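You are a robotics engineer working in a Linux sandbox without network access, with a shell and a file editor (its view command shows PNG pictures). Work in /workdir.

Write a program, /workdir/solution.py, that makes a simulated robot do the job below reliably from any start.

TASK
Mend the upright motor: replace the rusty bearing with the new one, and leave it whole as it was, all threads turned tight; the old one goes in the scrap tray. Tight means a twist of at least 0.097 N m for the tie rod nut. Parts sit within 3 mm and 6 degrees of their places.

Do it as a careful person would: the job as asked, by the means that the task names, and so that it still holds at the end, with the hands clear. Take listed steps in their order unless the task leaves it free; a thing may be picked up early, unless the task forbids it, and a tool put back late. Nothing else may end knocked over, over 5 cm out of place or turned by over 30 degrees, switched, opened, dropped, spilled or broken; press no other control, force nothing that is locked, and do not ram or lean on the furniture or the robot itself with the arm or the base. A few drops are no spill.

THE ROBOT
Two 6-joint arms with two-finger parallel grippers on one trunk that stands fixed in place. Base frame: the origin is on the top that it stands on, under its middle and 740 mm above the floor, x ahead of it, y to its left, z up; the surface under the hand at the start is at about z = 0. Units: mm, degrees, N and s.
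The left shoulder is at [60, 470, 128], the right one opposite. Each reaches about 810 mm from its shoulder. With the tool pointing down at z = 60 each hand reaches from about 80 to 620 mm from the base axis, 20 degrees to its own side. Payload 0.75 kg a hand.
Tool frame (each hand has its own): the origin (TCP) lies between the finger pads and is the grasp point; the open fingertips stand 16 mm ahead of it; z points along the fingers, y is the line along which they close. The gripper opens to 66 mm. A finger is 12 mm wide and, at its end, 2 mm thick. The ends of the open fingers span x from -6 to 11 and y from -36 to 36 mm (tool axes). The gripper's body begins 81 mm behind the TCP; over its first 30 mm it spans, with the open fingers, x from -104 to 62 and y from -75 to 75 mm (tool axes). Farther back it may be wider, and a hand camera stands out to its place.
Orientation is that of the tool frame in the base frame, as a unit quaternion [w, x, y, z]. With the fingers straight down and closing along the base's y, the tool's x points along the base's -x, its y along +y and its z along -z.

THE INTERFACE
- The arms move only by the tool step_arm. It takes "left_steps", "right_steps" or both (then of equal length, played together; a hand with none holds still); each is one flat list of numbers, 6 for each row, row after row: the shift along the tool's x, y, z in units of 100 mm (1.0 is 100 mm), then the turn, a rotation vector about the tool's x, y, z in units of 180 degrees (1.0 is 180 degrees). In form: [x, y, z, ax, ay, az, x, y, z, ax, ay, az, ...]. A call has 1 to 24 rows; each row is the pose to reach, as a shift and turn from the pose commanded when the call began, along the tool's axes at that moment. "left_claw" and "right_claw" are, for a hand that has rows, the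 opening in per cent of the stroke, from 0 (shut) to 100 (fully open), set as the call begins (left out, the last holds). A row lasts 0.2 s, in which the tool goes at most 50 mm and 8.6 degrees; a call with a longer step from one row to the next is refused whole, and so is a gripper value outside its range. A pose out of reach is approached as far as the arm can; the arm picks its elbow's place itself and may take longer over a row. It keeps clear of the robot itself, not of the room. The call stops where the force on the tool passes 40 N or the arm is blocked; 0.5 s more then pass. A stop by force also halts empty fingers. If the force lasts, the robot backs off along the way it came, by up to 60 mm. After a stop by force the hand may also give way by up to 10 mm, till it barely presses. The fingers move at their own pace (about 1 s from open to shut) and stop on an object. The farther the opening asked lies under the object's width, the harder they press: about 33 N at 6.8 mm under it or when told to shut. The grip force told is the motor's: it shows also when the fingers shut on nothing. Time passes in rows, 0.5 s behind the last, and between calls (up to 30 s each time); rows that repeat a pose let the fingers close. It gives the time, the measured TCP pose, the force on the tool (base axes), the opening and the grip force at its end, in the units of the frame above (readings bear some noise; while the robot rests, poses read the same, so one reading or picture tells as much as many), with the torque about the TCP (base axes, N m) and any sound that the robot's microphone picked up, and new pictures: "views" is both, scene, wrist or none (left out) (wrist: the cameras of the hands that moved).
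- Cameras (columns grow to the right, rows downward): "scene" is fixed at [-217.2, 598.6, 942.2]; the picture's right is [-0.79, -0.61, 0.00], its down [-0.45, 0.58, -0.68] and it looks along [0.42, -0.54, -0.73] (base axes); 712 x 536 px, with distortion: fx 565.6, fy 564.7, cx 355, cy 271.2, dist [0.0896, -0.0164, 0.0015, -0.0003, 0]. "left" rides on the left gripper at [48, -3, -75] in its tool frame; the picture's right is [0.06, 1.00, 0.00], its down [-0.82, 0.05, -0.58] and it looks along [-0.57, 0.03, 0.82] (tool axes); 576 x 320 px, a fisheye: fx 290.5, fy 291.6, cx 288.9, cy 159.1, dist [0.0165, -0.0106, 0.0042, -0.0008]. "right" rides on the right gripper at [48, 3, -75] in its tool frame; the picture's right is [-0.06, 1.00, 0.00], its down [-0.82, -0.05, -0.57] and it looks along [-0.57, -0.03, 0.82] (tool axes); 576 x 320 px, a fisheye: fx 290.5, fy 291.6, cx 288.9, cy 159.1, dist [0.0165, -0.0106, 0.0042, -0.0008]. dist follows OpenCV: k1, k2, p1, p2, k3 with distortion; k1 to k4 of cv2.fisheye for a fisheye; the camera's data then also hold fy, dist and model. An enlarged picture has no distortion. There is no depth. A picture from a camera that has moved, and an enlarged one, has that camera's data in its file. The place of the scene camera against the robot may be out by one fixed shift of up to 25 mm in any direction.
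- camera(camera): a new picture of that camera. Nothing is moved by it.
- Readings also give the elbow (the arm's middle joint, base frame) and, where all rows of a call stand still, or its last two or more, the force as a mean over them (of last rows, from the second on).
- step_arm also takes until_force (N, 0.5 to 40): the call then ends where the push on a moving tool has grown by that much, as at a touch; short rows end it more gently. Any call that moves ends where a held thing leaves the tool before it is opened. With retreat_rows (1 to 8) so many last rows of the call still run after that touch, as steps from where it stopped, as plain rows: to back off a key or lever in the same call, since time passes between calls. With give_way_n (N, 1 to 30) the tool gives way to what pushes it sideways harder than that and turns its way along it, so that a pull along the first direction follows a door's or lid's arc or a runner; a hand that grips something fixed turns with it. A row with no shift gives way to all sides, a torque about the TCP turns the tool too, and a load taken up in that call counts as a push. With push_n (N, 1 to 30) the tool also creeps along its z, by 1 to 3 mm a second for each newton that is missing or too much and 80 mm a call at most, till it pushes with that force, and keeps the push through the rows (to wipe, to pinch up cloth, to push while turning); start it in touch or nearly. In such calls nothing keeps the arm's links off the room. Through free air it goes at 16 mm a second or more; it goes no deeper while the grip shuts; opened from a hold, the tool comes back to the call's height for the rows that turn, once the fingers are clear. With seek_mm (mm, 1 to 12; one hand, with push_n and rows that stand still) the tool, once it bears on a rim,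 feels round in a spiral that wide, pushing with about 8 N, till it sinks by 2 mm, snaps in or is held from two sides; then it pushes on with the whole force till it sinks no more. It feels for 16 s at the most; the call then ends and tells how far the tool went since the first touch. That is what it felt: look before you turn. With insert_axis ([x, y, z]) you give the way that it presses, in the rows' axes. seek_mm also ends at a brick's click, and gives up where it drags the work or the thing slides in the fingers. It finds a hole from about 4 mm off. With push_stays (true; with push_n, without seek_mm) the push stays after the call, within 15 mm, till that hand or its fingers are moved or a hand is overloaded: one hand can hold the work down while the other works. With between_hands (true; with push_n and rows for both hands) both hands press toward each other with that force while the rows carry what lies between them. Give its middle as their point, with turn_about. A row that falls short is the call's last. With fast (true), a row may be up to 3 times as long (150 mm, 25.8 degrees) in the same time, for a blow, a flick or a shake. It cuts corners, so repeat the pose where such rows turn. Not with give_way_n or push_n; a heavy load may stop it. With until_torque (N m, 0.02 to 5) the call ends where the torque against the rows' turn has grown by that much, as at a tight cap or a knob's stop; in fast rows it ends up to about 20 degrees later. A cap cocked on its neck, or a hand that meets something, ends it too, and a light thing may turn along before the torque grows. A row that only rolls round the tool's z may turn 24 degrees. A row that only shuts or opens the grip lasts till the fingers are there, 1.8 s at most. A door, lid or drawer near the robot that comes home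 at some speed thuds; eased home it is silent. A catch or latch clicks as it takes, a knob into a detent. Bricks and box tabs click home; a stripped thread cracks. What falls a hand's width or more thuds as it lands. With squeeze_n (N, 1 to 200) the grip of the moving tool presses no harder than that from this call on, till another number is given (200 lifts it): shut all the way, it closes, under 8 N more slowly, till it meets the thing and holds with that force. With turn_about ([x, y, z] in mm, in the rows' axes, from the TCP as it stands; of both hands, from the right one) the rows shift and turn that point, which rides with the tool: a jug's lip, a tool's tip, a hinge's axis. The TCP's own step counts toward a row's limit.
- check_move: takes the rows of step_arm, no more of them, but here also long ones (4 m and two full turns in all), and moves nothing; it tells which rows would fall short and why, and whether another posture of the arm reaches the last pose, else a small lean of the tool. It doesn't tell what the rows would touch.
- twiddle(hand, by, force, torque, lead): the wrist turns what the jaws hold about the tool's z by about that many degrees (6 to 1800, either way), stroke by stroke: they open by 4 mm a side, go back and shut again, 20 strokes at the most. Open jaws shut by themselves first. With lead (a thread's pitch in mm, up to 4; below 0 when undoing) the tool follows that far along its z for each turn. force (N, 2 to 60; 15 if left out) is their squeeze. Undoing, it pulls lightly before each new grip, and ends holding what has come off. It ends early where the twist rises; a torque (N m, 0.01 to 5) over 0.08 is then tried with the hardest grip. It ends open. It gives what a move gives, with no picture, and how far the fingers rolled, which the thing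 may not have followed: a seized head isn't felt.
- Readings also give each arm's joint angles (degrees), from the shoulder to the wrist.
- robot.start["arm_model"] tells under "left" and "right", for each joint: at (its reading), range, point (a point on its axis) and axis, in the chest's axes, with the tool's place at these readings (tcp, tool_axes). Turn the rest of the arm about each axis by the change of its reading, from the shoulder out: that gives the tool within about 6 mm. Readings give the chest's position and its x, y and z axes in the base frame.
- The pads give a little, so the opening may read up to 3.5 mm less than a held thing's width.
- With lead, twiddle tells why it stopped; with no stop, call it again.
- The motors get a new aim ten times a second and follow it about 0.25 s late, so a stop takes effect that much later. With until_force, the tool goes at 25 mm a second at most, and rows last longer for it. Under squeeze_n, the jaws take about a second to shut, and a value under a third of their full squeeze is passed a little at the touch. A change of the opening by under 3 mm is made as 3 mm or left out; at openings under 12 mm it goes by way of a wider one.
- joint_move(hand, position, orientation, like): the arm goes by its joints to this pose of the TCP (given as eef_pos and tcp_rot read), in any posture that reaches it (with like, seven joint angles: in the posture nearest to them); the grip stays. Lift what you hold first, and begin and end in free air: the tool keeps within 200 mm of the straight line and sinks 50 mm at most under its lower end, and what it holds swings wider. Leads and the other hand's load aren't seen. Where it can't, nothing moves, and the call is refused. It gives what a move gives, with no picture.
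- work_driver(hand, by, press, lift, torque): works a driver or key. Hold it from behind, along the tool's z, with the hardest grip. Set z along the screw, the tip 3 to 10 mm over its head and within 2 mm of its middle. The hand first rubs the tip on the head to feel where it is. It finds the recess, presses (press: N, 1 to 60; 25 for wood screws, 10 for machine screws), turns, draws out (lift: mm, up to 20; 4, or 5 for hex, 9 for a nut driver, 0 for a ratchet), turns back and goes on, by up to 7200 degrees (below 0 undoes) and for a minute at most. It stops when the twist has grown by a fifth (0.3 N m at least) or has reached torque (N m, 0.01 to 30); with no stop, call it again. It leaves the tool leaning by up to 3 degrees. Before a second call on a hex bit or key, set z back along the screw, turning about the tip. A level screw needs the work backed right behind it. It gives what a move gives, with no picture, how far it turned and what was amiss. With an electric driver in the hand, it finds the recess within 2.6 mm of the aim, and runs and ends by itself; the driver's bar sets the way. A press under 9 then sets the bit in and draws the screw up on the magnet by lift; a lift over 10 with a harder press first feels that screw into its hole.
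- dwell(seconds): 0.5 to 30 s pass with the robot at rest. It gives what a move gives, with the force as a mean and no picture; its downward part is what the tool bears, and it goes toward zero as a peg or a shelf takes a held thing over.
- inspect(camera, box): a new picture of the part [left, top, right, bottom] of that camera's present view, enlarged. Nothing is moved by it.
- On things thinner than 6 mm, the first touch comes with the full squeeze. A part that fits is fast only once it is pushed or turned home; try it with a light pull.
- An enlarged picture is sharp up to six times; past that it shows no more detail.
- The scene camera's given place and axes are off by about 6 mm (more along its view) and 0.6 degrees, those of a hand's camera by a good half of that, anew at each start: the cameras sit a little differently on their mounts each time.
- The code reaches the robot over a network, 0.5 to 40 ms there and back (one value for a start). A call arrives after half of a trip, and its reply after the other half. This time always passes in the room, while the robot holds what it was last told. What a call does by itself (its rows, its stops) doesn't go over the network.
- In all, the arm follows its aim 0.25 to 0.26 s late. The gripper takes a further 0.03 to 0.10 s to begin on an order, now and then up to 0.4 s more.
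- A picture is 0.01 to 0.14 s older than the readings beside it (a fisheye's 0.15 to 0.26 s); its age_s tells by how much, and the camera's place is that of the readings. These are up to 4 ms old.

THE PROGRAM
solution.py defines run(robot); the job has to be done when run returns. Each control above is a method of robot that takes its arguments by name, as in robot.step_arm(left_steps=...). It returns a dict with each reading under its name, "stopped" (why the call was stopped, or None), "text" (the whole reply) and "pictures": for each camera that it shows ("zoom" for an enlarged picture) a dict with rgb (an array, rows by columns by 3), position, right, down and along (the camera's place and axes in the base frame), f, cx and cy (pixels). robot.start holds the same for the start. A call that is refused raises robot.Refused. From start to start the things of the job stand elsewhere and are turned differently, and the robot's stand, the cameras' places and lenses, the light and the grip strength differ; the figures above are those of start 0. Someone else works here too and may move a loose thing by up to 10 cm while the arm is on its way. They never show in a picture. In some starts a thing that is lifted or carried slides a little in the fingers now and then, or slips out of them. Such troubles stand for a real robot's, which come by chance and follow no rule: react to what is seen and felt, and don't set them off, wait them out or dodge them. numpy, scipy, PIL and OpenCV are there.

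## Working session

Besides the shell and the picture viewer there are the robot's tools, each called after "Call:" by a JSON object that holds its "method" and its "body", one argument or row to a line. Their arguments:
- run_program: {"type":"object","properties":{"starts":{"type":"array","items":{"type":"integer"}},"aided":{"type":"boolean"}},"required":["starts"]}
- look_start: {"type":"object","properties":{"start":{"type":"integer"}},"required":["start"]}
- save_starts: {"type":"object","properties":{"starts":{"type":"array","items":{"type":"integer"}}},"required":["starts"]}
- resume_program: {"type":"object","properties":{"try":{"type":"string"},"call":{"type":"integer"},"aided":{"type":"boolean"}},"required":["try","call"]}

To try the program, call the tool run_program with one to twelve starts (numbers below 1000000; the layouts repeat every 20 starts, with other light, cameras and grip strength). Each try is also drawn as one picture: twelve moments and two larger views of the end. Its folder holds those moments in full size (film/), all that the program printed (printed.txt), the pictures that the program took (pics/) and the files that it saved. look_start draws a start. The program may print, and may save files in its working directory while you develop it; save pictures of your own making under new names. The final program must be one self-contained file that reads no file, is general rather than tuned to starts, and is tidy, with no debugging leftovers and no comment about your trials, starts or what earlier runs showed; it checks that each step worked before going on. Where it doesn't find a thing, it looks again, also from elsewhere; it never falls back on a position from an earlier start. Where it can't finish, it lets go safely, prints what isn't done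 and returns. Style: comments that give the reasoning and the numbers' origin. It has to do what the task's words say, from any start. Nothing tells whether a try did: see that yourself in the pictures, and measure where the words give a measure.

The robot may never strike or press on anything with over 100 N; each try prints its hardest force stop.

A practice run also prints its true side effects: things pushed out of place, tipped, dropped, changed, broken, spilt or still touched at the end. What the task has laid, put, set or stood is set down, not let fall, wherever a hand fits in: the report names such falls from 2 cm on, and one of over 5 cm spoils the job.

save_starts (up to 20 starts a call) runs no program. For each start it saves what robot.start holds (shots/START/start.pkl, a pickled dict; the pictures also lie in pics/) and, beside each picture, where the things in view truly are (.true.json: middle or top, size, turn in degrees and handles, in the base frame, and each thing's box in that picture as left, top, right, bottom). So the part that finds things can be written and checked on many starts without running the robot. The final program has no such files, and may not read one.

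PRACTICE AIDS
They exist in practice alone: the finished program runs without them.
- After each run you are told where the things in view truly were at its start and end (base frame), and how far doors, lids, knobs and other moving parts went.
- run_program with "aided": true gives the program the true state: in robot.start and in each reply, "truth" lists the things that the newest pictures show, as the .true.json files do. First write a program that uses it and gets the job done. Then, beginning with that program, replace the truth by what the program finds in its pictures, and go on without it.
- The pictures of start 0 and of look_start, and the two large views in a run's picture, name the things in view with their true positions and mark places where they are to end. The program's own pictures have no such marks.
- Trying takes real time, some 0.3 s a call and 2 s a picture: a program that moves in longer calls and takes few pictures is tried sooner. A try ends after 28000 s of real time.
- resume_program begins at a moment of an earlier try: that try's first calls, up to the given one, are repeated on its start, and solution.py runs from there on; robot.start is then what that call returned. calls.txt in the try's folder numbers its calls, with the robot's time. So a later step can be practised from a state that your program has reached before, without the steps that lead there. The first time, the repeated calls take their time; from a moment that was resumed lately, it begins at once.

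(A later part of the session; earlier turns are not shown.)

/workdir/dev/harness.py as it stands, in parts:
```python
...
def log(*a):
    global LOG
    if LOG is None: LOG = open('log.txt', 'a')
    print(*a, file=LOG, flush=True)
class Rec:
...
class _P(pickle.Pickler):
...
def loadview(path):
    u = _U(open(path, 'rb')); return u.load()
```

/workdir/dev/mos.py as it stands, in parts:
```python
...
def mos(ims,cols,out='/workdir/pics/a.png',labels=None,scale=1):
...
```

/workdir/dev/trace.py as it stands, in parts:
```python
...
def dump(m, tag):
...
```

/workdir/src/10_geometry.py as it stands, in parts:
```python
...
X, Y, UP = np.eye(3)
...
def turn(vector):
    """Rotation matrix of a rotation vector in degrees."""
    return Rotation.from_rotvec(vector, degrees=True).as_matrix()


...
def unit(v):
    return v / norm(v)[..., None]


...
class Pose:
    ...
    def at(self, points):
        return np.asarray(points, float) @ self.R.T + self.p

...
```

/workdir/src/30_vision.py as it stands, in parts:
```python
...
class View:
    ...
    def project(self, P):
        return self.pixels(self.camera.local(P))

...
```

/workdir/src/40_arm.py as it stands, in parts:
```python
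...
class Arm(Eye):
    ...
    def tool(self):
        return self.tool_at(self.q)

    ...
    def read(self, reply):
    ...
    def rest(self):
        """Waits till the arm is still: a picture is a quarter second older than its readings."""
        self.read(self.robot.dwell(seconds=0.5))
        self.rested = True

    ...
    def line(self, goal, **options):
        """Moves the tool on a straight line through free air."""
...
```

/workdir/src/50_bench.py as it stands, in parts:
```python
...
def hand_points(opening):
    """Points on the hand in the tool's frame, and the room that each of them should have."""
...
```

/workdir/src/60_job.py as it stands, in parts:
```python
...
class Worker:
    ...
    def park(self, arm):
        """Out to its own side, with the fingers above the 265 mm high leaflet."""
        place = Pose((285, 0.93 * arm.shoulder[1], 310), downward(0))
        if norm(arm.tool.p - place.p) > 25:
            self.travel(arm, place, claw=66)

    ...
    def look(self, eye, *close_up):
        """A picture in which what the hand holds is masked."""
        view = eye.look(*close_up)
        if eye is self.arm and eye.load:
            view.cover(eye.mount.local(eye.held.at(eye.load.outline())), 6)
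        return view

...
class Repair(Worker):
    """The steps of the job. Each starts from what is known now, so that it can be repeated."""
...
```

```bash
cd /workdir; sed -n 300,560p src/60_job.py
```

```text
        arm.line(tool.moved(4 * UP), mm=12, claw=20)
        arm.settle(tool.moved(4 * UP), mm=0.9, height=2)
        # Push fits take up to 30 N, and the soft arm gives 1 mm or more for each newton.
        arm.clicked = False
        arm.shift(-60 * UP, mm=2.6, until_force=30)
        arm.line(tool @ BACK, mm=12, claw=part.opening)
        return arm

    def recover(self):
        """After a mishap: sets down what is still held, frees the fingers and draws back."""
        arm, part = self.arm, self.arm.load
        if part and arm.width > part.width - 5:
            arm.line(arm.tool.moved(25 * UP), mm=6, until_force=20)
            place = self.carry(arm, self.free_spot(part, arm.tool.p, [(0, arm, arm.held)]), 30)
            arm.line(place.moved(-2 * UP) @ arm.held.inverse(), mm=6, until_force=15)
            self.release(arm)
            return
        if part:
            part.lose((arm.tool @ arm.held).p)
            arm.load = None
        arm.claw(min(66, max(arm.width + 14, 26)))
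        arm.line(arm.tool @ Pose(-35 * UP), mm=12)


# ---------------------------------------------------------------- the job

class Repair(Worker):
    """The steps of the job. Each starts from what is known now, so that it can be repeated."""

    TIGHT = 0.17  # N m beyond the wrist's friction: 0.097 is asked, and readings scatter by 0.02
    END = 167.0  # the strokes use the last joint's range of 175 degrees up to here

    def get_ready(self):
        """Finds the motor, and sets all three cameras and both arms' readings by it."""
        bench, motor = self.bench, self.bench.motor
        for arm in self.arms:
            self.park(arm)
            arm.calibrate()
        eye, fit = self.search(motor)
        motor.place_at(Pose(flat(fit.pose.p), fit.pose.R))
        if eye is self.scene:
            eye.camera = motor.pose @ fit.pose.inverse() @ eye.camera
        bench.shield.pose = bench.seat(bench.shield)
        self.arms.sort(key=lambda arm: norm(arm.shoulder - motor.pose.p))
        self.learn(self.arms[0], anchor=True)
        self.learn(self.arms[1])
        for part in (*bench.nuts, bench.shield):
            part.pose = bench.seat(part)

    def learn(self, arm, anchor=False):
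        """Views of the motor from several sides tell the errors of an arm's readings."""
        motor, box_side = self.bench.motor, 0.0
        for turns in (ANY_WAY, *np.split(ANY_WAY, 4)):
            try:
                self.watch(flat(motor.pose.p, 135), 200 if arm.sightings else 270, [arm], turns)
            except Trouble:
                continue
            if not arm.calibrated:
                arm.calibrate()
            if not arm.sightings:  # the first view may be 50 mm and 6 degrees off
                fit = self.spot(arm, motor, motor.pose.p)
                if not fit:
                    continue
                flip = 180 * round(wrap(motor.pose.yaw - fit.pose.yaw) / 180)
                arm.sighted(motor.pose @ around(fit.pose, [flip])[0].inverse() @ arm.tool)
            fit = self.fix(arm, 3.0, 1.2)
            if fit and anchor:
                # Only the terminal box tells the motor from itself turned half round.
                flipped = Match(fit.view, fit.shape, around(fit.pose, [180])[0], fit.pivot, fit.spread)
                box_side += fit.score - flipped.refine().score
                shift = arm.anchor()
                motor.pose = motor.pose.moved(shift)
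                self.bench.shield.pose = self.bench.seat(self.bench.shield)
                self.scene.camera = self.scene.camera.moved(shift)
        if box_side < 0:
            motor.pose = around(motor.pose, [180])[0]
        if anchor and not arm.sightings:
            raise Trouble("the hand camera does not find the motor")

    # -- the nuts

    def wrench(self, nut):
        """The arm and tool pose for turning a nut: upright, or leaning as little as will do."""
        grips = [((lean / 1.5) ** 2, nut.grip(-lean)) for lean in range(14)]
        arm, _, (tool,) = self.plan(grips, [around(nut.pose, ANY_WAY)], nut.opening, nut)
        return arm, tool

    def grip_nut(self, arm, tool, nut, way):
        """Rolls back and grips the nut's flats. Returns the stroke that there is room for."""
        def stance():
            """`tool` rolled to the first pair of flats within the joint's range."""
            first = -way * self.END - arm.sense * arm.joints_for(tool)[5]
            roll = first + way * (way * (nut.pose.yaw - tool.yaw - first) % 60)
            touch = nut.pose.p + (nut.tips + 4 + 15 * np.sin(np.radians(tool.tilt))) * UP
            return Pose(touch, tool.R @ turn(-roll * UP)) @ Pose((4 - TIP) * UP)

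        def roll_to(goal):
            arm.roll(arm.sense * (arm.joints_for(goal)[5] - arm.aim[5]))

        if arm is not self.arm or norm(arm.tool.p - stance().p) > 8:
            self.travel(arm, stance() @ Pose(-30 * UP), claw=nut.opening)
        roll_to(stance())
        if not self.check(arm, nut):
            raise Trouble(f"the {nut.name} is not on its rod")
        goal = stance()
        if abs(arm.tool.gap(goal)[5]) > 10:
            roll_to(goal)
        arm.settle(goal, (0, 0, TIP - 4), mm=0.8)
        self.shut(arm, nut)
        return self.END - way * arm.sense * arm.aim[5]

    def turn_nut(self, arm, nut, by):
        arm.roll(by)
        height = np.clip(nut.pose.p[2] + by / 360 * PITCH, NUT_SEAT, THREAD_START)
        nut.pose = upright(flat(nut.pose.p, height), nut.pose.yaw + by)

    def unscrew(self, nut):
        """Undoes a nut stroke by stroke, and lays it on the bench."""
        self.find(nut)
        if not self.bench.mounted(nut):
            return
        arm, tool = self.wrench(nut)
        spot = self.free_spot(nut, tool.p, [(0, arm, tool.inverse() @ nut.pose)])
        for count in range(12):  # 7 strokes of 300 degrees come short of the 6 turns, 8 suffice
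            stroke = self.grip_nut(arm, tool, nut, 1)
            last = nut.pose.p[2] > THREAD_START - 0.55 or count > 7 and nut.pose.p[2] > THREAD_START - 1.5
            arm.shift(UP)  # the nut rises by 1 mm in a stroke
            self.turn_nut(arm, nut, stroke)
            if last:
                self.lift(arm, nut)
                return self.set_down(arm, self.carry(arm, spot, 30))
            arm.claw(nut.opening)
        raise Trouble(f"the {nut.name} does not come off")

    def screw_on(self, nut):
        """Puts a nut on its rod, runs it down and feels it tight."""
        self.find(nut)
        if not self.bench.mounted(nut):
            self.insert(self.take(nut, around(self.bench.seat(nut, nut.rest), nut.alike)))
        arm, tool = self.wrench(nut)
        self.travel(arm, tool @ Pose(-30 * UP), claw=nut.opening)
        idle = []  # the twist reading is the wrist motor's, so it includes that joint's friction
        for by in (30, -6, -5, -5, -5, -5, -5):
            arm.roll(by)
            idle.append(arm.twist)
        idle = np.median(idle[2:])
        for _ in range(14):
            stroke = self.grip_nut(arm, tool, nut, -1)
            arm.shift(-2 * UP)  # a light push lets the thread start
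            # Quickly till half a millimetre, which is 150 degrees, above the seat.
            free = np.clip((nut.pose.p[2] - NUT_SEAT - 0.5) / PITCH * 360, 0, stroke)
            self.turn_nut(arm, nut, -free)
            twist, stroke = 0.0, stroke - free
            while stroke > 3 and twist < self.TIGHT:
                step = 6 if twist < 0.06 else 3  # once seated, a degree adds 0.012 N m
                self.turn_nut(arm, nut, -step)
                twist, stroke = abs(arm.twist - idle), stroke - step
                if twist >= self.TIGHT:  # a second reading guards against the scatter
                    arm.rest()
                    twist = (twist + abs(arm.twist - idle)) / 2
            arm.relax()
            arm.claw(nut.opening)
            if twist >= self.TIGHT:
                if self.check(arm, nut) and nut.pose.p[2] < NUT_SEAT + 1:
                    return arm.line(arm.tool @ Pose(-30 * UP), mm=12)
                raise Trouble(f"the {nut.name} binds before it is down")
        raise Trouble(f"the {nut.name} does not get tight")

    # -- the shield and the bearings

    def shield_spot(self):
        """The shield needs the most room, so its place is chosen before the nuts are put down."""
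        part = self.bench.shield
        plans = [self.bench.plan([arm], part.grips(), [[part.pose]], part.opening, part)
                 for arm in self.arms]
        return self.free_spot(part, part.pose.p, [(cost, *way[:2]) for cost, way in plans if way])

    def uncover(self):
        """Lays the end shield on the bench."""
        part = self.bench.shield
        self.find(part)
        if self.bench.mounted(part):
            spot = self.shield_spot()
            arm = self.take(part, spot)
            self.set_down(arm, self.carry(arm, spot, 30))
        self.bench.old.pose = self.bench.seat(self.bench.old)

    def scrap(self, part):
        """Sets a part down in the middle of the tray, and sees that it lies there."""
        tray = self.bench.tray

        def floor():
            self.find(tray)
            return around(Pose(flat(tray.pose.p, TRAY_FLOOR)), ANY_WAY)

        def inside():
            self.find(part)
            return (np.abs(tray.pose.local(part.pose.p)) < (*(TRAY_HALF - part.radius), 12)).all()

        if floor() and inside():
            return
        arm = self.take(part, floor())
        for _ in range(4):
            place = self.carry(arm, floor(), 70)
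            if self.check(arm, tray) and norm((tray.pose.p - place.p)[:2]) < 10:
                self.set_down(arm, Pose(flat(tray.pose.p, TRAY_FLOOR), place.R))
                break
        if arm.load or not self.check(arm, part) or not inside():
            raise Trouble(f"the {part.name} is not in the tray")

    def fit(self, part):
        """Puts a bearing or the shield in its seat, and sees that it is right down."""
        arm = self.take(part, around(self.bench.seat(part), part.alike))
        self.insert(arm)
        if self.check(arm, part) and (part is self.bench.new or part.pose.p[2] > part.rest + 1):
            arm = self.press(part)
            self.check(arm, part)
        if not part.pose or part.pose.p[2] > part.rest + 1.1 and not arm.clicked:
            raise Trouble(f"the {part.name} is not seated")

    # -- the whole

    def steps(self):
        bench = self.bench
        return [("find the motor", self.get_ready),
                *((f"find the {x.name}", partial(self.find, x)) for x in (bench.tray, bench.new)),
                ("find a place for the end shield", self.shield_spot),
                *((f"take the {nut.name} off", partial(self.unscrew, nut)) for nut in bench.nuts),
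                ("take the end shield off", self.uncover),
                ("put the rusty bearing in the scrap tray", partial(self.scrap, bench.old)),
                *((f"put the {x.name} on", partial(self.fit, x)) for x in (bench.new, bench.shield)),
                *((f"screw the {x.name} tight", partial(self.screw_on, x)) for x in bench.nuts)]

    def attempt(self, name, step):
        """Does a step, and after a mishap tidies up and does it again. Returns if it worked."""
        for _ in range(5):
            try:
                step()
                return True
            except Trouble as trouble:
                print(f"While trying to {name}: {trouble}.")
            with suppress(Trouble):
                self.recover()
        return False


def run(robot):
    job = Repair(robot)
    steps = job.steps()
    while steps and job.attempt(*steps[0]):
        steps.pop(0)
    if not job.attempt("take the hand away", partial(job.park, job.arm)):
        steps.append(("take the hand away", None))
    print("Not done: " + "; ".join(name for name, _ in steps) if steps else "The motor is mended.")
```

```bash
cd /workdir; for f in dev/build.sh dev/harness.py dev/trace.py dev/main.py dev/lib.py dev/plansim.py dev/poke.py dev/poke2.py dev/mos.py; do echo "### $f"; cat $f; done; ls runs | tail -20; df -h /workdir | tail -1
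```

```text
### dev/build.sh
#!/bin/bash
# usage: build.sh [extra files]: concatenates the sources into solution.py
cd /workdir; cat $(ls src/[0-9]*.py) "$@" > solution.py; python3 -m py_compile solution.py
### dev/harness.py


# ======== development harness
import pickle, sys, os, time
np.set_printoptions(precision=2, suppress=True, linewidth=200)
LOG = None
def log(*a):
    global LOG
    if LOG is None: LOG = open('log.txt', 'a')
    print(*a, file=LOG, flush=True)
class Rec:
    def __init__(s, robot, n=0): s.r = robot; s.start = robot.start; s.Refused = robot.Refused; s.n = n; s.last = robot.start
    def __getattr__(s, name):
        def f(**kw):
            s.n += 1; r = getattr(s.r, name)(**kw); s.last = r
            extra = [l for l in r['text'].split('\n') if not l.startswith(('left_', 'right_', 'chest', 't:', 'left joints allow', 'right joints allow'))] if name in ('step_arm', 'dwell', 'twiddle') else []
            if extra: log('   CALL', s.n, name, {k: v for k, v in kw.items() if 'steps' not in k}, '->', ' / '.join(extra)[:400])
            return r
        return f
def draw(m, name, k=1.5):
    v = m.view; im = cv2.resize(v.rgb, None, fx=k, fy=k, interpolation=cv2.INTER_CUBIC)
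    for p, w in zip(getattr(m, 'uv', []), getattr(m, 'w', [])): cv2.circle(im, tuple(int(x) for x in ((p + .5) * k - .5) * 16), 14, (0, 255, 0) if w > .1 else (255, 0, 0), -1, 16, 4)
    cs, _ = cv2.findContours(1 - v.free, cv2.RETR_EXTERNAL, cv2.CHAIN_APPROX_SIMPLE); cv2.polylines(im, [(c * k).astype(np.int32) for c in cs], True, (255, 255, 0), 1)
    cv2.imwrite(name + '.jpg', im[..., ::-1])
class _P(pickle.Pickler):
    def persistent_id(s, o):
        if isinstance(o, Rec): return ('robot',)
        if isinstance(o, type) and globals().get(o.__name__) is o: return ('class', o.__name__)
        return None
    def reducer_override(s, o):
        t = type(o)
        if globals().get(t.__name__) is t and not isinstance(o, Rec) and hasattr(o, '__dict__'): return (object.__new__, (t,), o.__dict__)
        return NotImplemented
class _U(pickle.Unpickler):
    robot = None
    def persistent_load(s, k): return s.robot if k[0] == 'robot' else globals()[k[1]]
def save(robot, name, state):
    robot.dwell(seconds=0.5)
    with open('ck_%.1f_%.0f.pkl' % (robot.last['t'], robot.last['left_eef_pos'][0]), 'wb') as f: _P(f).dump((robot.n, name, state))
    log('CHECKPOINT', name, 'call', robot.n, 't', robot.last['t'])
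def load(robot, path=None):
    import glob
    if path is None: path = sorted(glob.glob('/workdir/runs/*/ck_%.1f_%.0f.pkl' % (robot.start['t'], robot.start['left_eef_pos'][0])))[-1]
    u = _U(open(path, 'rb')); u.robot = robot; n, name, state = u.load()
    if robot is not None: robot.n = n; log('RESUMED', path, name)
    return name, state
def truth(robot, names=None):
    r = robot.camera(camera='scene')
    T = r.get('truth', [])
    for t in T:
        if names is None or any(n in t['name'] for n in names): log('   TRUE', t['name'], t.get('centre'), t.get('size'), 'yaw', t.get('yaw'), 'tilt', t.get('tilt'))
    return T
SHOT = [0]
def shot(arm, name, box=None):
    v = arm.look(box); SHOT[0] += 1; name = '%02d_%s' % (SHOT[0], name)
    cv2.imwrite(name + '.jpg', v.rgb[..., ::-1])
    with open(name + '.view', 'wb') as f: _P(f).dump((v, arm.tool, arm.mount, arm.width))
    return v
def loadview(path):
    u = _U(open(path, 'rb')); return u.load()
### dev/trace.py


# ======== tracing
DEPTH = [0]; CUR = {}; NPIC = [0]; KEEP = [True]
def fmt(x):
    if isinstance(x, Pose): return '<%s y%.1f t%.1f>' % (x.p.round(1), x.yaw, x.tilt)
    if isinstance(x, (Thing, Eye)): return x.name
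    if isinstance(x, Match): return 'fit(%.2f/%.0f %s d%s)' % (x.score, x.support, fmt(x.pose), x.moved.round(1))
    if isinstance(x, np.ndarray): return str(x.round(1)) if x.size < 8 else '[..]'
    if isinstance(x, (list, tuple)): return '[%s]' % ', '.join(fmt(v) for v in x) if len(x) < 4 else '[%s..%d]' % (fmt(x[0]), len(x))
    if isinstance(x, float): return '%.2f' % x
    return str(x)[:60] if not isinstance(x, (View, Shape)) else '.'
def traced(cls, name, pre=False, post=None):
    f = getattr(cls, name)
    def g(self, *a, **k):
        head = '%s(%s)' % (name, ', '.join(fmt(x) for x in a)); ind = ' ' * DEPTH[0]
        if pre: log('%s> %s  #%d' % (ind, head, CUR['r'].n))
        DEPTH[0] += 1; n0 = CUR['r'].n; t0 = time.process_time()
        try: out = f(self, *a, **k)
        except Trouble as e: log('%s! %s: %s' % (ind, name, e)); raise
        finally: DEPTH[0] -= 1
        if not pre or out is not None or post: log('%s%s -> %s %s (%dc %.1fs)' % (ind, '< ' + name if pre else head, fmt(out), post(self, a, out) if post else '', CUR['r'].n - n0, time.process_time() - t0))
        return out
    setattr(cls, name, g)
def st(a): return 'q%s lag%s F%s w%.1f tip%s' % (a.q.round(1), (a.aim - a.q).round(2), np.round(a.robot.last.get(a.name + '_wrist_force', [0]), 0), a.width, a.tool.at(TIP * UP).round(1)) + (' foot' + fmt(a.tool @ a.held) if a.load else '')
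def dump(m, tag):
    NPIC[0] += 1; name = 'v%03d_%s' % (NPIC[0] + CUR.get('base', 0), tag.replace(' ', '_'))
    if isinstance(m, Match):
        try:
            P, uv, along, J = m.linearise(); _, o, s = m.view.edges_across(uv, along, 3); m.uv, m.w = uv, (s * np.exp(-.5 * (o / .8) ** 2)).max(1)
        except Exception: pass
        draw(m, name, 1); v = m.view
    else: v = m; cv2.imwrite(name + '.jpg', v.rgb[..., ::-1])
    if KEEP[0]:
        import copy; w = copy.copy(v); w.image = w._edge_maps = None; w.rgb = cv2.imencode('.jpg', v.rgb, [1, 95])[1]; w.free = cv2.imencode('.png', v.free)[1]
        with open(name + '.vw', 'wb') as f: _P(f).dump((w, m.pose if isinstance(m, Match) else None))
    return name[:4]
def loadvw(path):
    v, pose = _U(open(path, 'rb')).load(); v.rgb = cv2.imdecode(v.rgb, 1); v.free = cv2.imdecode(v.free, 0); v.image = cv2.GaussianBlur(v.rgb.astype(np.float32), (0, 0), .7); return v, pose
def trace_all():
    for n in ('spot', 'search', 'find', 'free_spot', 'take', 'lift', 'carry', 'release', 'set_down', 'insert', 'press', 'recover'): traced(Worker, n, True)
    for n in ('learn',): traced(Repair, n, True, lambda s, a, o: 'err %s motor %s' % (a[0].errors, fmt(s.bench.motor.pose)))
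    traced(Repair, 'wrench'); traced(Repair, 'grip_nut', False, lambda s, a, o: st(a[0]))
    traced(Repair, 'turn_nut', False, lambda s, a, o: 'tw %.2f w %.1f q6 %.1f z %.2f' % (a[0].twist, a[0].width, a[0].q[5], a[1].pose.p[2]))
    traced(Worker, 'travel', False, lambda s, a, o: st(a[0])); traced(Worker, 'bare', False, lambda s, a, o: dump(CUR['view'], 'bare'))
    traced(Worker, 'check', False, lambda s, a, o: fmt(a[1].pose))
    def pf(s, a, o):
        m = CUR['match']; return ('' if o else 'FAILED ' + fmt(m)) + dump(m, 'fix') + ' trim%s' % a[0].trim
    traced(Worker, 'fix', False, pf)
    def ph(s, a, o): return dump(CUR['match'], 'hold') + ' %.2f held %s %s d%s ' % (CUR['match'].score, a[0].held.p, angles(a[0].held.R @ np.diag([-1, 1, -1.])).round(1), CUR['match'].moved.round(1)) + st(a[0])
    traced(Worker, 'check_hold', False, ph)
    traced(Thing, 'match', False, lambda s, a, o: s.name + ' ' + dump(o, s.name))
    traced(Thing, 'candidates', False, lambda s, a, o: ' '.join(str(p[:2].round()) for p in o[:5]) + ' ' + dump(a[0], 'wide'))
    traced(Arm, 'settle', False, lambda s, a, o: 'gap%s' % s.tool.gap(a[0]))
    traced(Arm, 'lower', False, lambda s, a, o: st(s))
    traced(Arm, 'shift', False, lambda s, a, o: st(s)); traced(Arm, 'calibrate', False, lambda s, a, o: '%.2f %s' % (CUR['match'].score, s.mount.p))
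    f = Match.refine
    def refine(self, *a): CUR['match'] = self; return f(self, *a)
    Match.refine = refine
    f2 = Eye.look
    def look(self, *a): CUR['view'] = f2(self, *a); return CUR['view']
    Eye.look = look
### dev/main.py

def run(robot):
    import traceback
    robot = CUR['r'] = Rec(robot); trace_all(); first = 0; T0 = time.time()
    if robot.start['t'] > 0:
        first, job = load(robot); CUR['base'] = 500
    else: job = Repair(robot)
    for i, (name, step) in enumerate(job.steps()):
        if i < first: continue
        if i and i > first: save(robot, i, job)
        if i >= STOP: break
        log('==== STEP', i, name, '#%d' % robot.n, 'wall %.0f' % (time.time() - T0), time.strftime('%H:%M:%S'))
        for attempt in range(TRIES):
            try: step(); break
            except Trouble as e:
                print(name, '-', e); log('TROUBLE', e); truth(robot)
                if attempt == TRIES - 1: return
                with suppress(Trouble): job.recover()
            except Exception: log(traceback.format_exc()); raise
        if robot.last.get('truth') is not None and i > 2: truth(robot, ['nut', 'bearing', 'shield'])
    job.park(job.arm); print('done', robot.n); log('END wall %.0f' % (time.time() - T0))
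### dev/lib.py
import glob as _g, sys
sys.path.insert(0,'/workdir/dev')
for _f in sorted(_g.glob('/workdir/src/[0-9]*.py'))+['/workdir/dev/harness.py']: exec(compile(open(_f).read(),_f,'exec'))
from mos import mos
def over(m,k=1.5):
    v=m.view; im=cv2.resize(v.rgb,None,fx=k,fy=k,interpolation=cv2.INTER_CUBIC)
    for p,w in zip(getattr(m,'uv',[]),getattr(m,'w',[])): cv2.circle(im,tuple(int(x) for x in ((p+.5)*k-.5)*16),14,(0,255,0) if w>.1 else (255,0,0),-1,16,4)
    return im
def hough(views,rs,zs,at=(0,0),n=120,hide=None):
    H=np.zeros((len(zs),len(rs))); e=radial(np.arange(n)*360/n)
    for v in views:
        gx,gy=(cv2.Sobel(v.image,cv2.CV_32F,*k,scale=.25) for k in((1,0),(0,1)))
        for i,z in enumerate(zs):
            P=flat(at,z)+rs[:,None,None]*e; u=v.project(P).astype(np.float32); t=unit(v.project(P+.05*np.cross(UP,e))-u)
            g=norm(cv2.remap(gx,u[...,0],u[...,1],1)*-t[...,1:]+cv2.remap(gy,u[...,0],u[...,1],1)*t[...,:1]); ok=v.shows(u)
            H[i]+=(g/(g+25)*ok).sum(1)/np.maximum(ok.sum(1),n/3)
    return H/len(views)
def peaks(H,rs,zs,k=14):
    from scipy.ndimage import maximum_filter
    I=np.argwhere((H==maximum_filter(H,(15,7)))); I=sorted(I,key=lambda i:-H[tuple(i)])[:k]
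    return sorted([(round(float(rs[j]),2),round(float(zs[i]),2),round(float(H[i,j]),2)) for i,j in I])
### dev/plansim.py
"""Offline test of the planning: perfect vision, ideal arms. usage: plansim.py layouts... """
exec(open('/workdir/dev/lib.py').read()); exec(open('/workdir/dev/trace.py').read())
import json, traceback
class Fake:
    class Refused(Exception): pass
    def __init__(s, k): s.start = pickle.load(open(f'/workdir/shots/{k}/start.pkl', 'rb')); s.n = 0
NEW = {0:(27,-95),1:(52,-149),2:(82,72),3:(132,-89),4:(3,-141),5:(293,-49),6:(221,-35),7:(133,-52),8:(69,-78),9:(15,-113),10:(215,-53),11:(33,-255),12:(88,-122),13:(181,-298),14:(84,-43),15:(91,-134),16:(165,-87),17:(112,-71),18:(155,-3),19:(21,-180)}
def truth_of(k):
    T = {}
    for c in ('left', 'right', 'scene'):
        for t in json.load(open(f'/workdir/shots/{k}/pics/000_{c}.true.json'))['things']: T[t['name']] = t
    return T
S = {}
def leaf_dist(P):
    L = S['leaf']; Q = L.local(P)   # x along the board, y depth (front at -96)
    d = np.maximum.reduce([(-96 + 0.5 * Q[..., 2] - Q[..., 1]) / 1.118, np.abs(Q[..., 0]) - 210, Q[..., 2] - 265, Q[..., 1] - 96])
    return d
def note(arm, q):
    tool = arm.tool_at(q); P = tool.at(hand_points(arm.width)[0])
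    if arm.load: P = np.vstack([P, (tool @ arm.held).at(arm.load.outline())])
    P = np.vstack([P, np.linspace(tool.p, tool.at(arm.WRIST), 5)])
    d = leaf_dist(P).min()
    if d < S['leafmin'][0]: S['leafmin'] = (round(d), S['step'], tool.p.round())
def play(self, aims, claw=None, **o):
    if claw is not None: self.width = claw
    if o.get('until_force') == 30: return 'force'
    off = self.aim - self.q; self.aim = np.array(aims[-1]); self.q = self.aim - off; note(self, self.q)
    self.twist = 0.3 if S.get('tight') and S['tight']() else 0
def drive(self, path, mm=35, claw=None, **o):
    if claw is not None: self.width = claw
    for a, b in zip([self.q] + list(path), path):
        for q in self.ramp(a, b, 25): note(self, q)
    self.q = np.array(path[-1]); self.aim = self.aim_for(self.q)
Arm.play, Arm.drive = play, drive
Arm.get_in_step = Arm.calibrate = Arm.rest = Arm.relax = lambda s: None
Arm.learn_sag = lambda s, q: None
Arm.settle = lambda s, goal, *a, **k: s.line(goal)
Arm.lower = lambda s, goal, *a, **k: s.line(goal)
Worker.fix = lambda *a: None; Worker.check_hold = lambda *a: None
def check(s, arm, t):
    if s.bench.mounted(t) and not isinstance(t, Nut): t.pose = s.bench.seat(t)
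    return True
Worker.check = check
def shut(s, arm, part): arm.width = part.width
Worker.shut = shut
def bare(s, arm, place, r):
    s.watch(place, 160 + 1.5 * r, [arm]); ok = leaf_dist(place[None])[0] * 1.118 > r; g = place + r * np.concatenate([radial(np.arange(0, 360, 10.)) * k for k in (.3, .6, .8, 1)]); s.bench.clutter += list(g[leaf_dist(g) < 0]); S['out'].append('bare%s%s' % (place[:2].astype(int), '' if ok else 'NO')); return ok
Worker.bare = bare
_plan = Bench.plan
def plan(s, arms, grips, stops, opening, but=None):
    c, way = _plan(s, arms, grips, stops, opening, but)
    if but is not None: S['out'].append('%s:%s' % (but.name[:3], '%s%.0f/%.1f' % (way[0].name[0], way[2][0].tilt, c) if way else '-'))
    return c, way
Bench.plan = plan
def sim(k, seed, new=None):
    rng = np.random.default_rng(seed); T = truth_of(k); job = Repair(Fake(k)); b = job.bench
    lf = T['leaflet']; L = upright(flat(lf['centre']), lf['yaw'])
    if L.R[0, 1] < 0: L = upright(L.p, lf['yaw'] + 180)
    S.update(leaf=L, leafmin=(999,), step='ready', out=[], tight=None)
    for arm in job.arms:
        if seed: arm.errors[:] = rng.normal(size=9) * [.5, .3, .3, 2.5, 1.5, 3, 4, 4, .3]
        job.park(arm)
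    b.motor.pose = upright(flat(T['ribbed end shield']['centre']) + (flat(rng.normal(size=2) * 3) if seed else 0))
    tr = T['scrap tray']; b.tray.pose = upright(flat(tr.get('centre') or tr['top']), tr['yaw']); b.new.pose = upright(flat(NEW[k] if new is None else new))
    for part in (*b.nuts, b.shield): part.pose = b.seat(part)
    job.arms.sort(key=lambda arm: norm(arm.shoulder - b.motor.pose.p))
    for arm in job.arms:
        for turns in (ANY_WAY, *np.split(ANY_WAY, 4)):
            with suppress(Trouble): job.watch(flat(b.motor.pose.p, 135), 200, [arm], turns)
    t0 = time.process_time(); bad = []
    for name, step in job.steps()[3:]:
        S['step'] = name
        if 'screw' in name: nut = step.args[0]; S['tight'] = lambda: nut.pose is not None and nut.pose.p[2] <= NUT_SEAT and job.arm.width < 14
        try: step()
        except Trouble as e: bad.append(f'{name}: {e}'); job.arm.load = None; break
    return '%2d %s leaf%s cpu%.0f | %s' % (k, 'FAIL ' + str(bad) if bad else 'ok', S['leafmin'], time.process_time() - t0, ' '.join(S['out']))
if __name__ == '__main__':
    seed = int(sys.argv[1])
    for k in map(int, sys.argv[2:]): print(sim(k, seed), flush=True)
### dev/poke.py
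exec(open('/workdir/dev/lib.py').read())
class Fake:
    def __init__(s,k): s.start=pickle.load(open(f'/workdir/shots/{k}/start.pkl','rb'))
job=Repair(Fake(0)); b=job.bench
mot=tuple(map(float,sys.argv[1].split(',')))
b.motor.pose=upright(flat(mot))
pokes=[((lean/35)**2+abs(wrap(roll))/180, Pose((3,0,TIP))@Pose(4*UP,downward(0,lean)@turn(roll*UP)).inverse(),lean,roll) for lean in range(20,71,10) for roll in range(0,360,30)]
for p in sys.argv[2:]:
    p=flat(tuple(map(float,p.split(','))))
    out=[]; t0=time.time()
    for arm in job.arms:
        for c,held,lean,roll in pokes:
            for h in ANY_WAY:
                tool=upright(p,h)@held.inverse(); q=arm.joints_for(tool)
                if q is None or q[0]>arm.limits[0,1]-.7: continue
                r=b.clearance(arm,q,0)
                if r>0.3: out.append((round(r,2),arm.name,lean,roll,int(h),q.round()))
    print(p,len(out),'%.0fs'%(time.time()-t0))
    for o in sorted(out,key=lambda o:(-min(o[0],1),o[2]))[:8]: print('   ',o)
### dev/poke2.py
exec(open('/workdir/dev/lib.py').read())
class Fake:
    def __init__(s,k): s.start=pickle.load(open(f'/workdir/shots/{k}/start.pkl','rb'))
job=Repair(Fake(0)); b=job.bench
mot=tuple(map(float,sys.argv[1].split(',')))
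b.motor.pose=upright(flat(mot))
p=flat(tuple(map(float,sys.argv[2].split(','))))
pts,wanted=hand_points(0)
for arm in job.arms:
  for lean in range(20,76,5):
    best=(-99,); nik=0; nw=0
    for roll in range(0,360,15):
        held=Pose((3,0,TIP))@Pose(7*UP,downward(0,lean)@turn(roll*UP)).inverse()
        for h in range(0,360,5):
            tool=upright(p,h)@held.inverse(); w=tool.at(arm.WRIST)-arm.shoulder
            if -arm.sense*heading(w)>75.8 or norm(w)>605: continue
            nw+=1
            P=tool.at(pts); room=np.minimum(b.distance(P),P[:,2]); r=room/wanted; k=r.argmin()
            if r[k]>best[0]: best=(r[k].round(2),roll,h,pts[k].round(),room[k].round(1),P[k].round(),arm.joints_for(tool))
    print(arm.name,lean,nw,best)
### dev/mos.py
import sys,glob
from PIL import Image, ImageDraw
def mos(ims,cols,out='/workdir/pics/a.png',labels=None,scale=1):
    ims=[Image.open(i) if isinstance(i,str) else Image.fromarray(i) for i in ims]
    if scale!=1: ims=[i.resize((int(i.size[0]*scale),int(i.size[1]*scale)),Image.LANCZOS) for i in ims]
    w=max(i.size[0] for i in ims); h=max(i.size[1] for i in ims)
    M=Image.new('RGB',(w*cols,h*((len(ims)+cols-1)//cols))); d=ImageDraw.Draw(M)
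    for k,im in enumerate(ims):
        M.paste(im,((k%cols)*w,(k//cols)*h))
        if labels: d.text(((k%cols)*w+3,(k//cols)*h+3),str(labels[k]),fill=(255,255,0))
    M.save(out)
if __name__=='__main__':
    fs=sys.argv[3:]; mos(fs,int(sys.argv[1]),labels=[f.split('/')[-1] for f in fs],scale=float(sys.argv[2]))
027_start0
028_start0
029_start0
030_start0
030_start1
030_start3
030_start5
031_start0
031_start10
031_start11
031_start12
031_start14
031_start3
031_start4
031_start5
031_start6
031_start7
031_start8
031_start9
032_start2
/dev/vda        252G  5.2G   76G   7% /
```

```bash
cd /workdir; cat dev/t12.py; ls runs/031_start3 | grep -v '^v[0-9]' | head -30; cat runs/031_start3/printed.txt | head; cat > dev/t13.py <<'E'

def run(robot):
    robot = Rec(robot); job = Repair(robot); arm = job.arms[0]; job.park(job.arms[1]); job.park(arm)
    p = np.array([150., 170, 380]); d = unit(job.scene.camera.p - p); z = unit(np.cross(d, UP)); z *= -np.sign(z[1])
    R0 = np.array([d, np.cross(z, d), z]).T; out = []
    for roll in (0, 90, 180, 270, 45):
        R = R0 @ turn(roll * UP); x, y, zz, w = Rotation.from_matrix(R).as_quat().tolist()
        try: arm.read(robot.joint_move(hand='left', position=p.tolist(), orientation=[w, x, y, zz]))
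        except robot.Refused as e: log(roll, e); continue
        for claw in (0, 100):
            arm.read(robot.step_arm(left_steps=[0.] * 6, left_claw=claw)); arm.rest()
            v = job.scene.look(arm.tool.at(-70 * UP), 135)
            cv2.imwrite('h_%d_%d.png' % (roll, claw), v.rgb[..., ::-1])
            with open('h_%d_%d.view' % (roll, claw), 'wb') as f: _P(f).dump((v, arm.tool, arm.mount, arm.width))
E
dev/build.sh dev/harness.py dev/t13.py
```

```text
def run(robot):
    arm = Arm(robot, 'left')
    def probe(pose, tag):
        step = arm.reading.inverse() @ pose
        r = robot.check_move(left_steps=[float(v) for v in (*step.p / 100, *angles(step.R) / 180)])
        log(tag, [l for l in r['text'].split('\n') if 'hand' in l or 'reach' in l][:2])
    for r in (80, 100, 130, 160, 200):
        for yaw in (0, 90, 180, -90):
            probe(Pose(r * radial(20.) + 60 * UP, downward(yaw)), 'r%d yaw%d' % (r, yaw))
    for sw in (75, 78, 82, 86, 90, 95, 100, 110, 125, 140, 160, -70, -80, -90, -110, -140):
        for sh, el in ((10, 80), (-40, 100)):
            probe(arm.forward(np.array([sw, sh, el, 0, 90, 0.]))[0], 'swing %d sh %d' % (sw, sh))
    for p in ((82, 72, 19), (82, 72, 60), (85, 51, 19)):
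        for yaw in range(0, 360, 45):
            probe(Pose(p, downward(yaw)), '%s yaw%d' % (p, yaw))
calls.txt
ck_103.2_102.pkl
ck_241.3_214.pkl
ck_399.0_290.pkl
ck_82.7_289.pkl
ck_84.4_289.pkl
ck_85.8_289.pkl
film
film.png
log.txt
pics
printed.txt
solution.py
take the end shield off - the left arm was stopped: stopped in row 5 (left hand): the held thing left the tool; the commanded pose is now the measured one
take the end shield off - the end shield is nowhere to be seen
take the end shield off - the end shield is nowhere to be seen
```

Call:
{"method": "run_program", "body": {
  "starts": [0],
  "aided": true
}}

```text
start 0: the program ran to its end; ended at 51 s after 40 calls; force stops 0; side effects: none; picture: runs/033_start0/film.png
truly, at the start (base frame, mm): ribbed end shield middle [200.0, 100.0, 139.0], turned -90.0 degrees; new bearing middle [27.0, -95.0, 6.0], turned -101.0 degrees; tie rod nut middle [200.0, 168.0, 142.0], turned -90.0 degrees; tie rod nut middle [200.0, 32.0, 142.0], turned -90.0 degrees; scrap tray top [213.0, -157.0, 4.0], turned -52.0 degrees; scrap tray middle [213.0, -157.0, 16.0], turned -52.0 degrees; leaflet middle [567.0, 304.0, 133.0], turned -88.0 degrees
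truly, at the end (base frame, mm): ribbed end shield middle [200.0, 100.0, 139.0], turned -90.0 degrees; new bearing middle [27.0, -95.0, 6.0], turned -101.0 degrees; tie rod nut middle [200.0, 168.0, 142.0], turned -90.0 degrees; tie rod nut middle [200.0, 32.0, 142.0], turned -90.0 degrees; scrap tray top [213.0, -157.0, 4.0], turned -52.0 degrees; scrap tray middle [213.0, -157.0, 16.0], turned -52.0 degrees
```

```bash
cd /workdir; cat runs/033_start0/log.txt 2>/dev/null; ls runs/033_start0/h_*png; cat > dev/handfit.py <<'E'
exec(open('/workdir/dev/lib.py').read())
import glob
ims=[];labels=[]
for f in sorted(glob.glob('runs/033_start0/h_*.view'), key=lambda f:(int(f.split('_')[-1][:-5]),int(f.split('_')[-2]))):
    v,tool,mount,w=loadview(f); im=v.rgb.copy()
    for p in v.project(tool.at(hand_points(round(w))[0])): cv2.circle(im,tuple(p.round().astype(int)),2,(0,255,0),-1)
    ims.append(im); labels.append(f.split('/')[-1]); print(im.shape)
mos(ims[:5],3,labels=labels[:5]); mos(ims[5:],3,out='pics/b.png',labels=labels[5:])
E
python3 dev/handfit.py
```

```text
runs/033_start0/h_0_0.png
runs/033_start0/h_0_100.png
runs/033_start0/h_180_0.png
runs/033_start0/h_180_100.png
runs/033_start0/h_270_0.png
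runs/033_start0/h_270_100.png
runs/033_start0/h_45_0.png
runs/033_start0/h_45_100.png
runs/033_start0/h_90_0.png
runs/033_start0/h_90_100.png
(539, 712, 3)
(539, 712, 3)
(539, 712, 3)
(539, 712, 3)
(539, 712, 3)
(539, 712, 3)
(539, 712, 3)
(539, 712, 3)
(539, 712, 3)
(539, 712, 3)
```

View /workdir/pics/a.png

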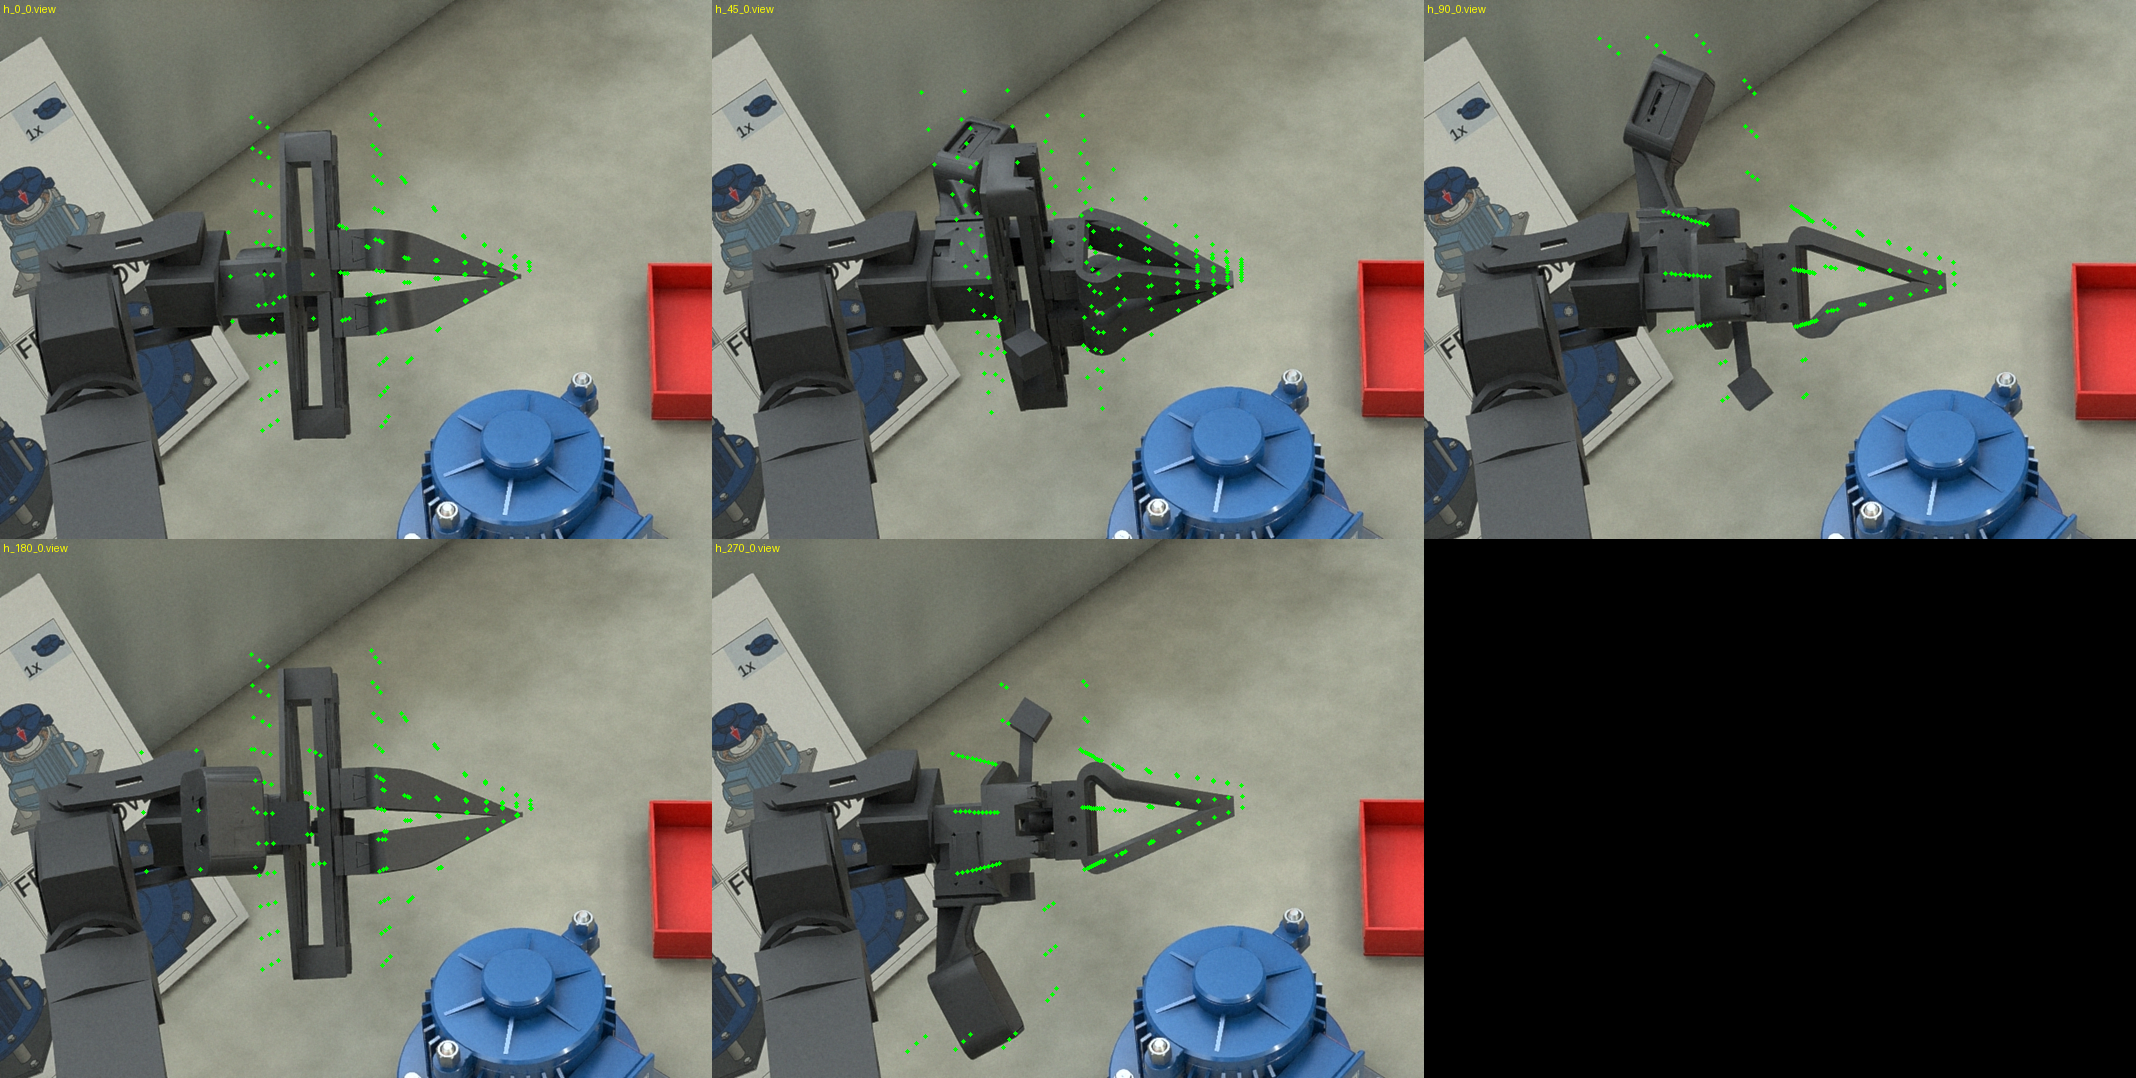

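```bash
cd /workdir; cat > dev/handfit.py <<'E'
exec(open('/workdir/dev/lib.py').read())
ims=[];labels=[]
for roll,claw,ax in ((0,0,1),(0,100,1),(90,0,0),(270,0,0)):
    v,tool,mount,w=loadview('runs/033_start0/h_%d_%d.view'%(roll,claw))
    zs=np.arange(-230,30,.25); us=np.arange(-120,100,.25)
    P=np.zeros((len(us),len(zs),3)); P[...,2]=zs[None]; P[...,ax]=us[:,None]
    uv=v.project(tool.at(P)).astype(np.float32); im=cv2.remap(v.rgb,uv[...,0],uv[...,1],cv2.INTER_CUBIC)
    im=(255*(im/255.)**.6).astype(np.uint8); g=im.copy()
    for z in range(-220,30,10):
        x=int((z+230)*4); cv2.line(g,(x,0),(x,9999),(255,255,0) if z%50==0 else (0,255,255),1); 
        if z%20==0: cv2.putText(im,str(z),(x-14,14),0,.4,(255,0,0)); cv2.putText(g,str(z),(x-14,14),0,.4,(255,0,0))
    for u in range(-120,100,10):
        y=int((u+120)*4); cv2.line(g,(0,y),(9999,y),(255,255,0) if u%50==0 else (0,255,255),1)
        for k in (im,g): cv2.putText(k,str(u),(1000,y+4),0,.4,(255,0,0))
    ims.append(cv2.addWeighted(im,.7,g,.3,0)); labels.append('%d %d'%(roll,claw))
mos(ims,2,labels=labels)
E
python3 dev/handfit.py
```

```text
(no output)
```

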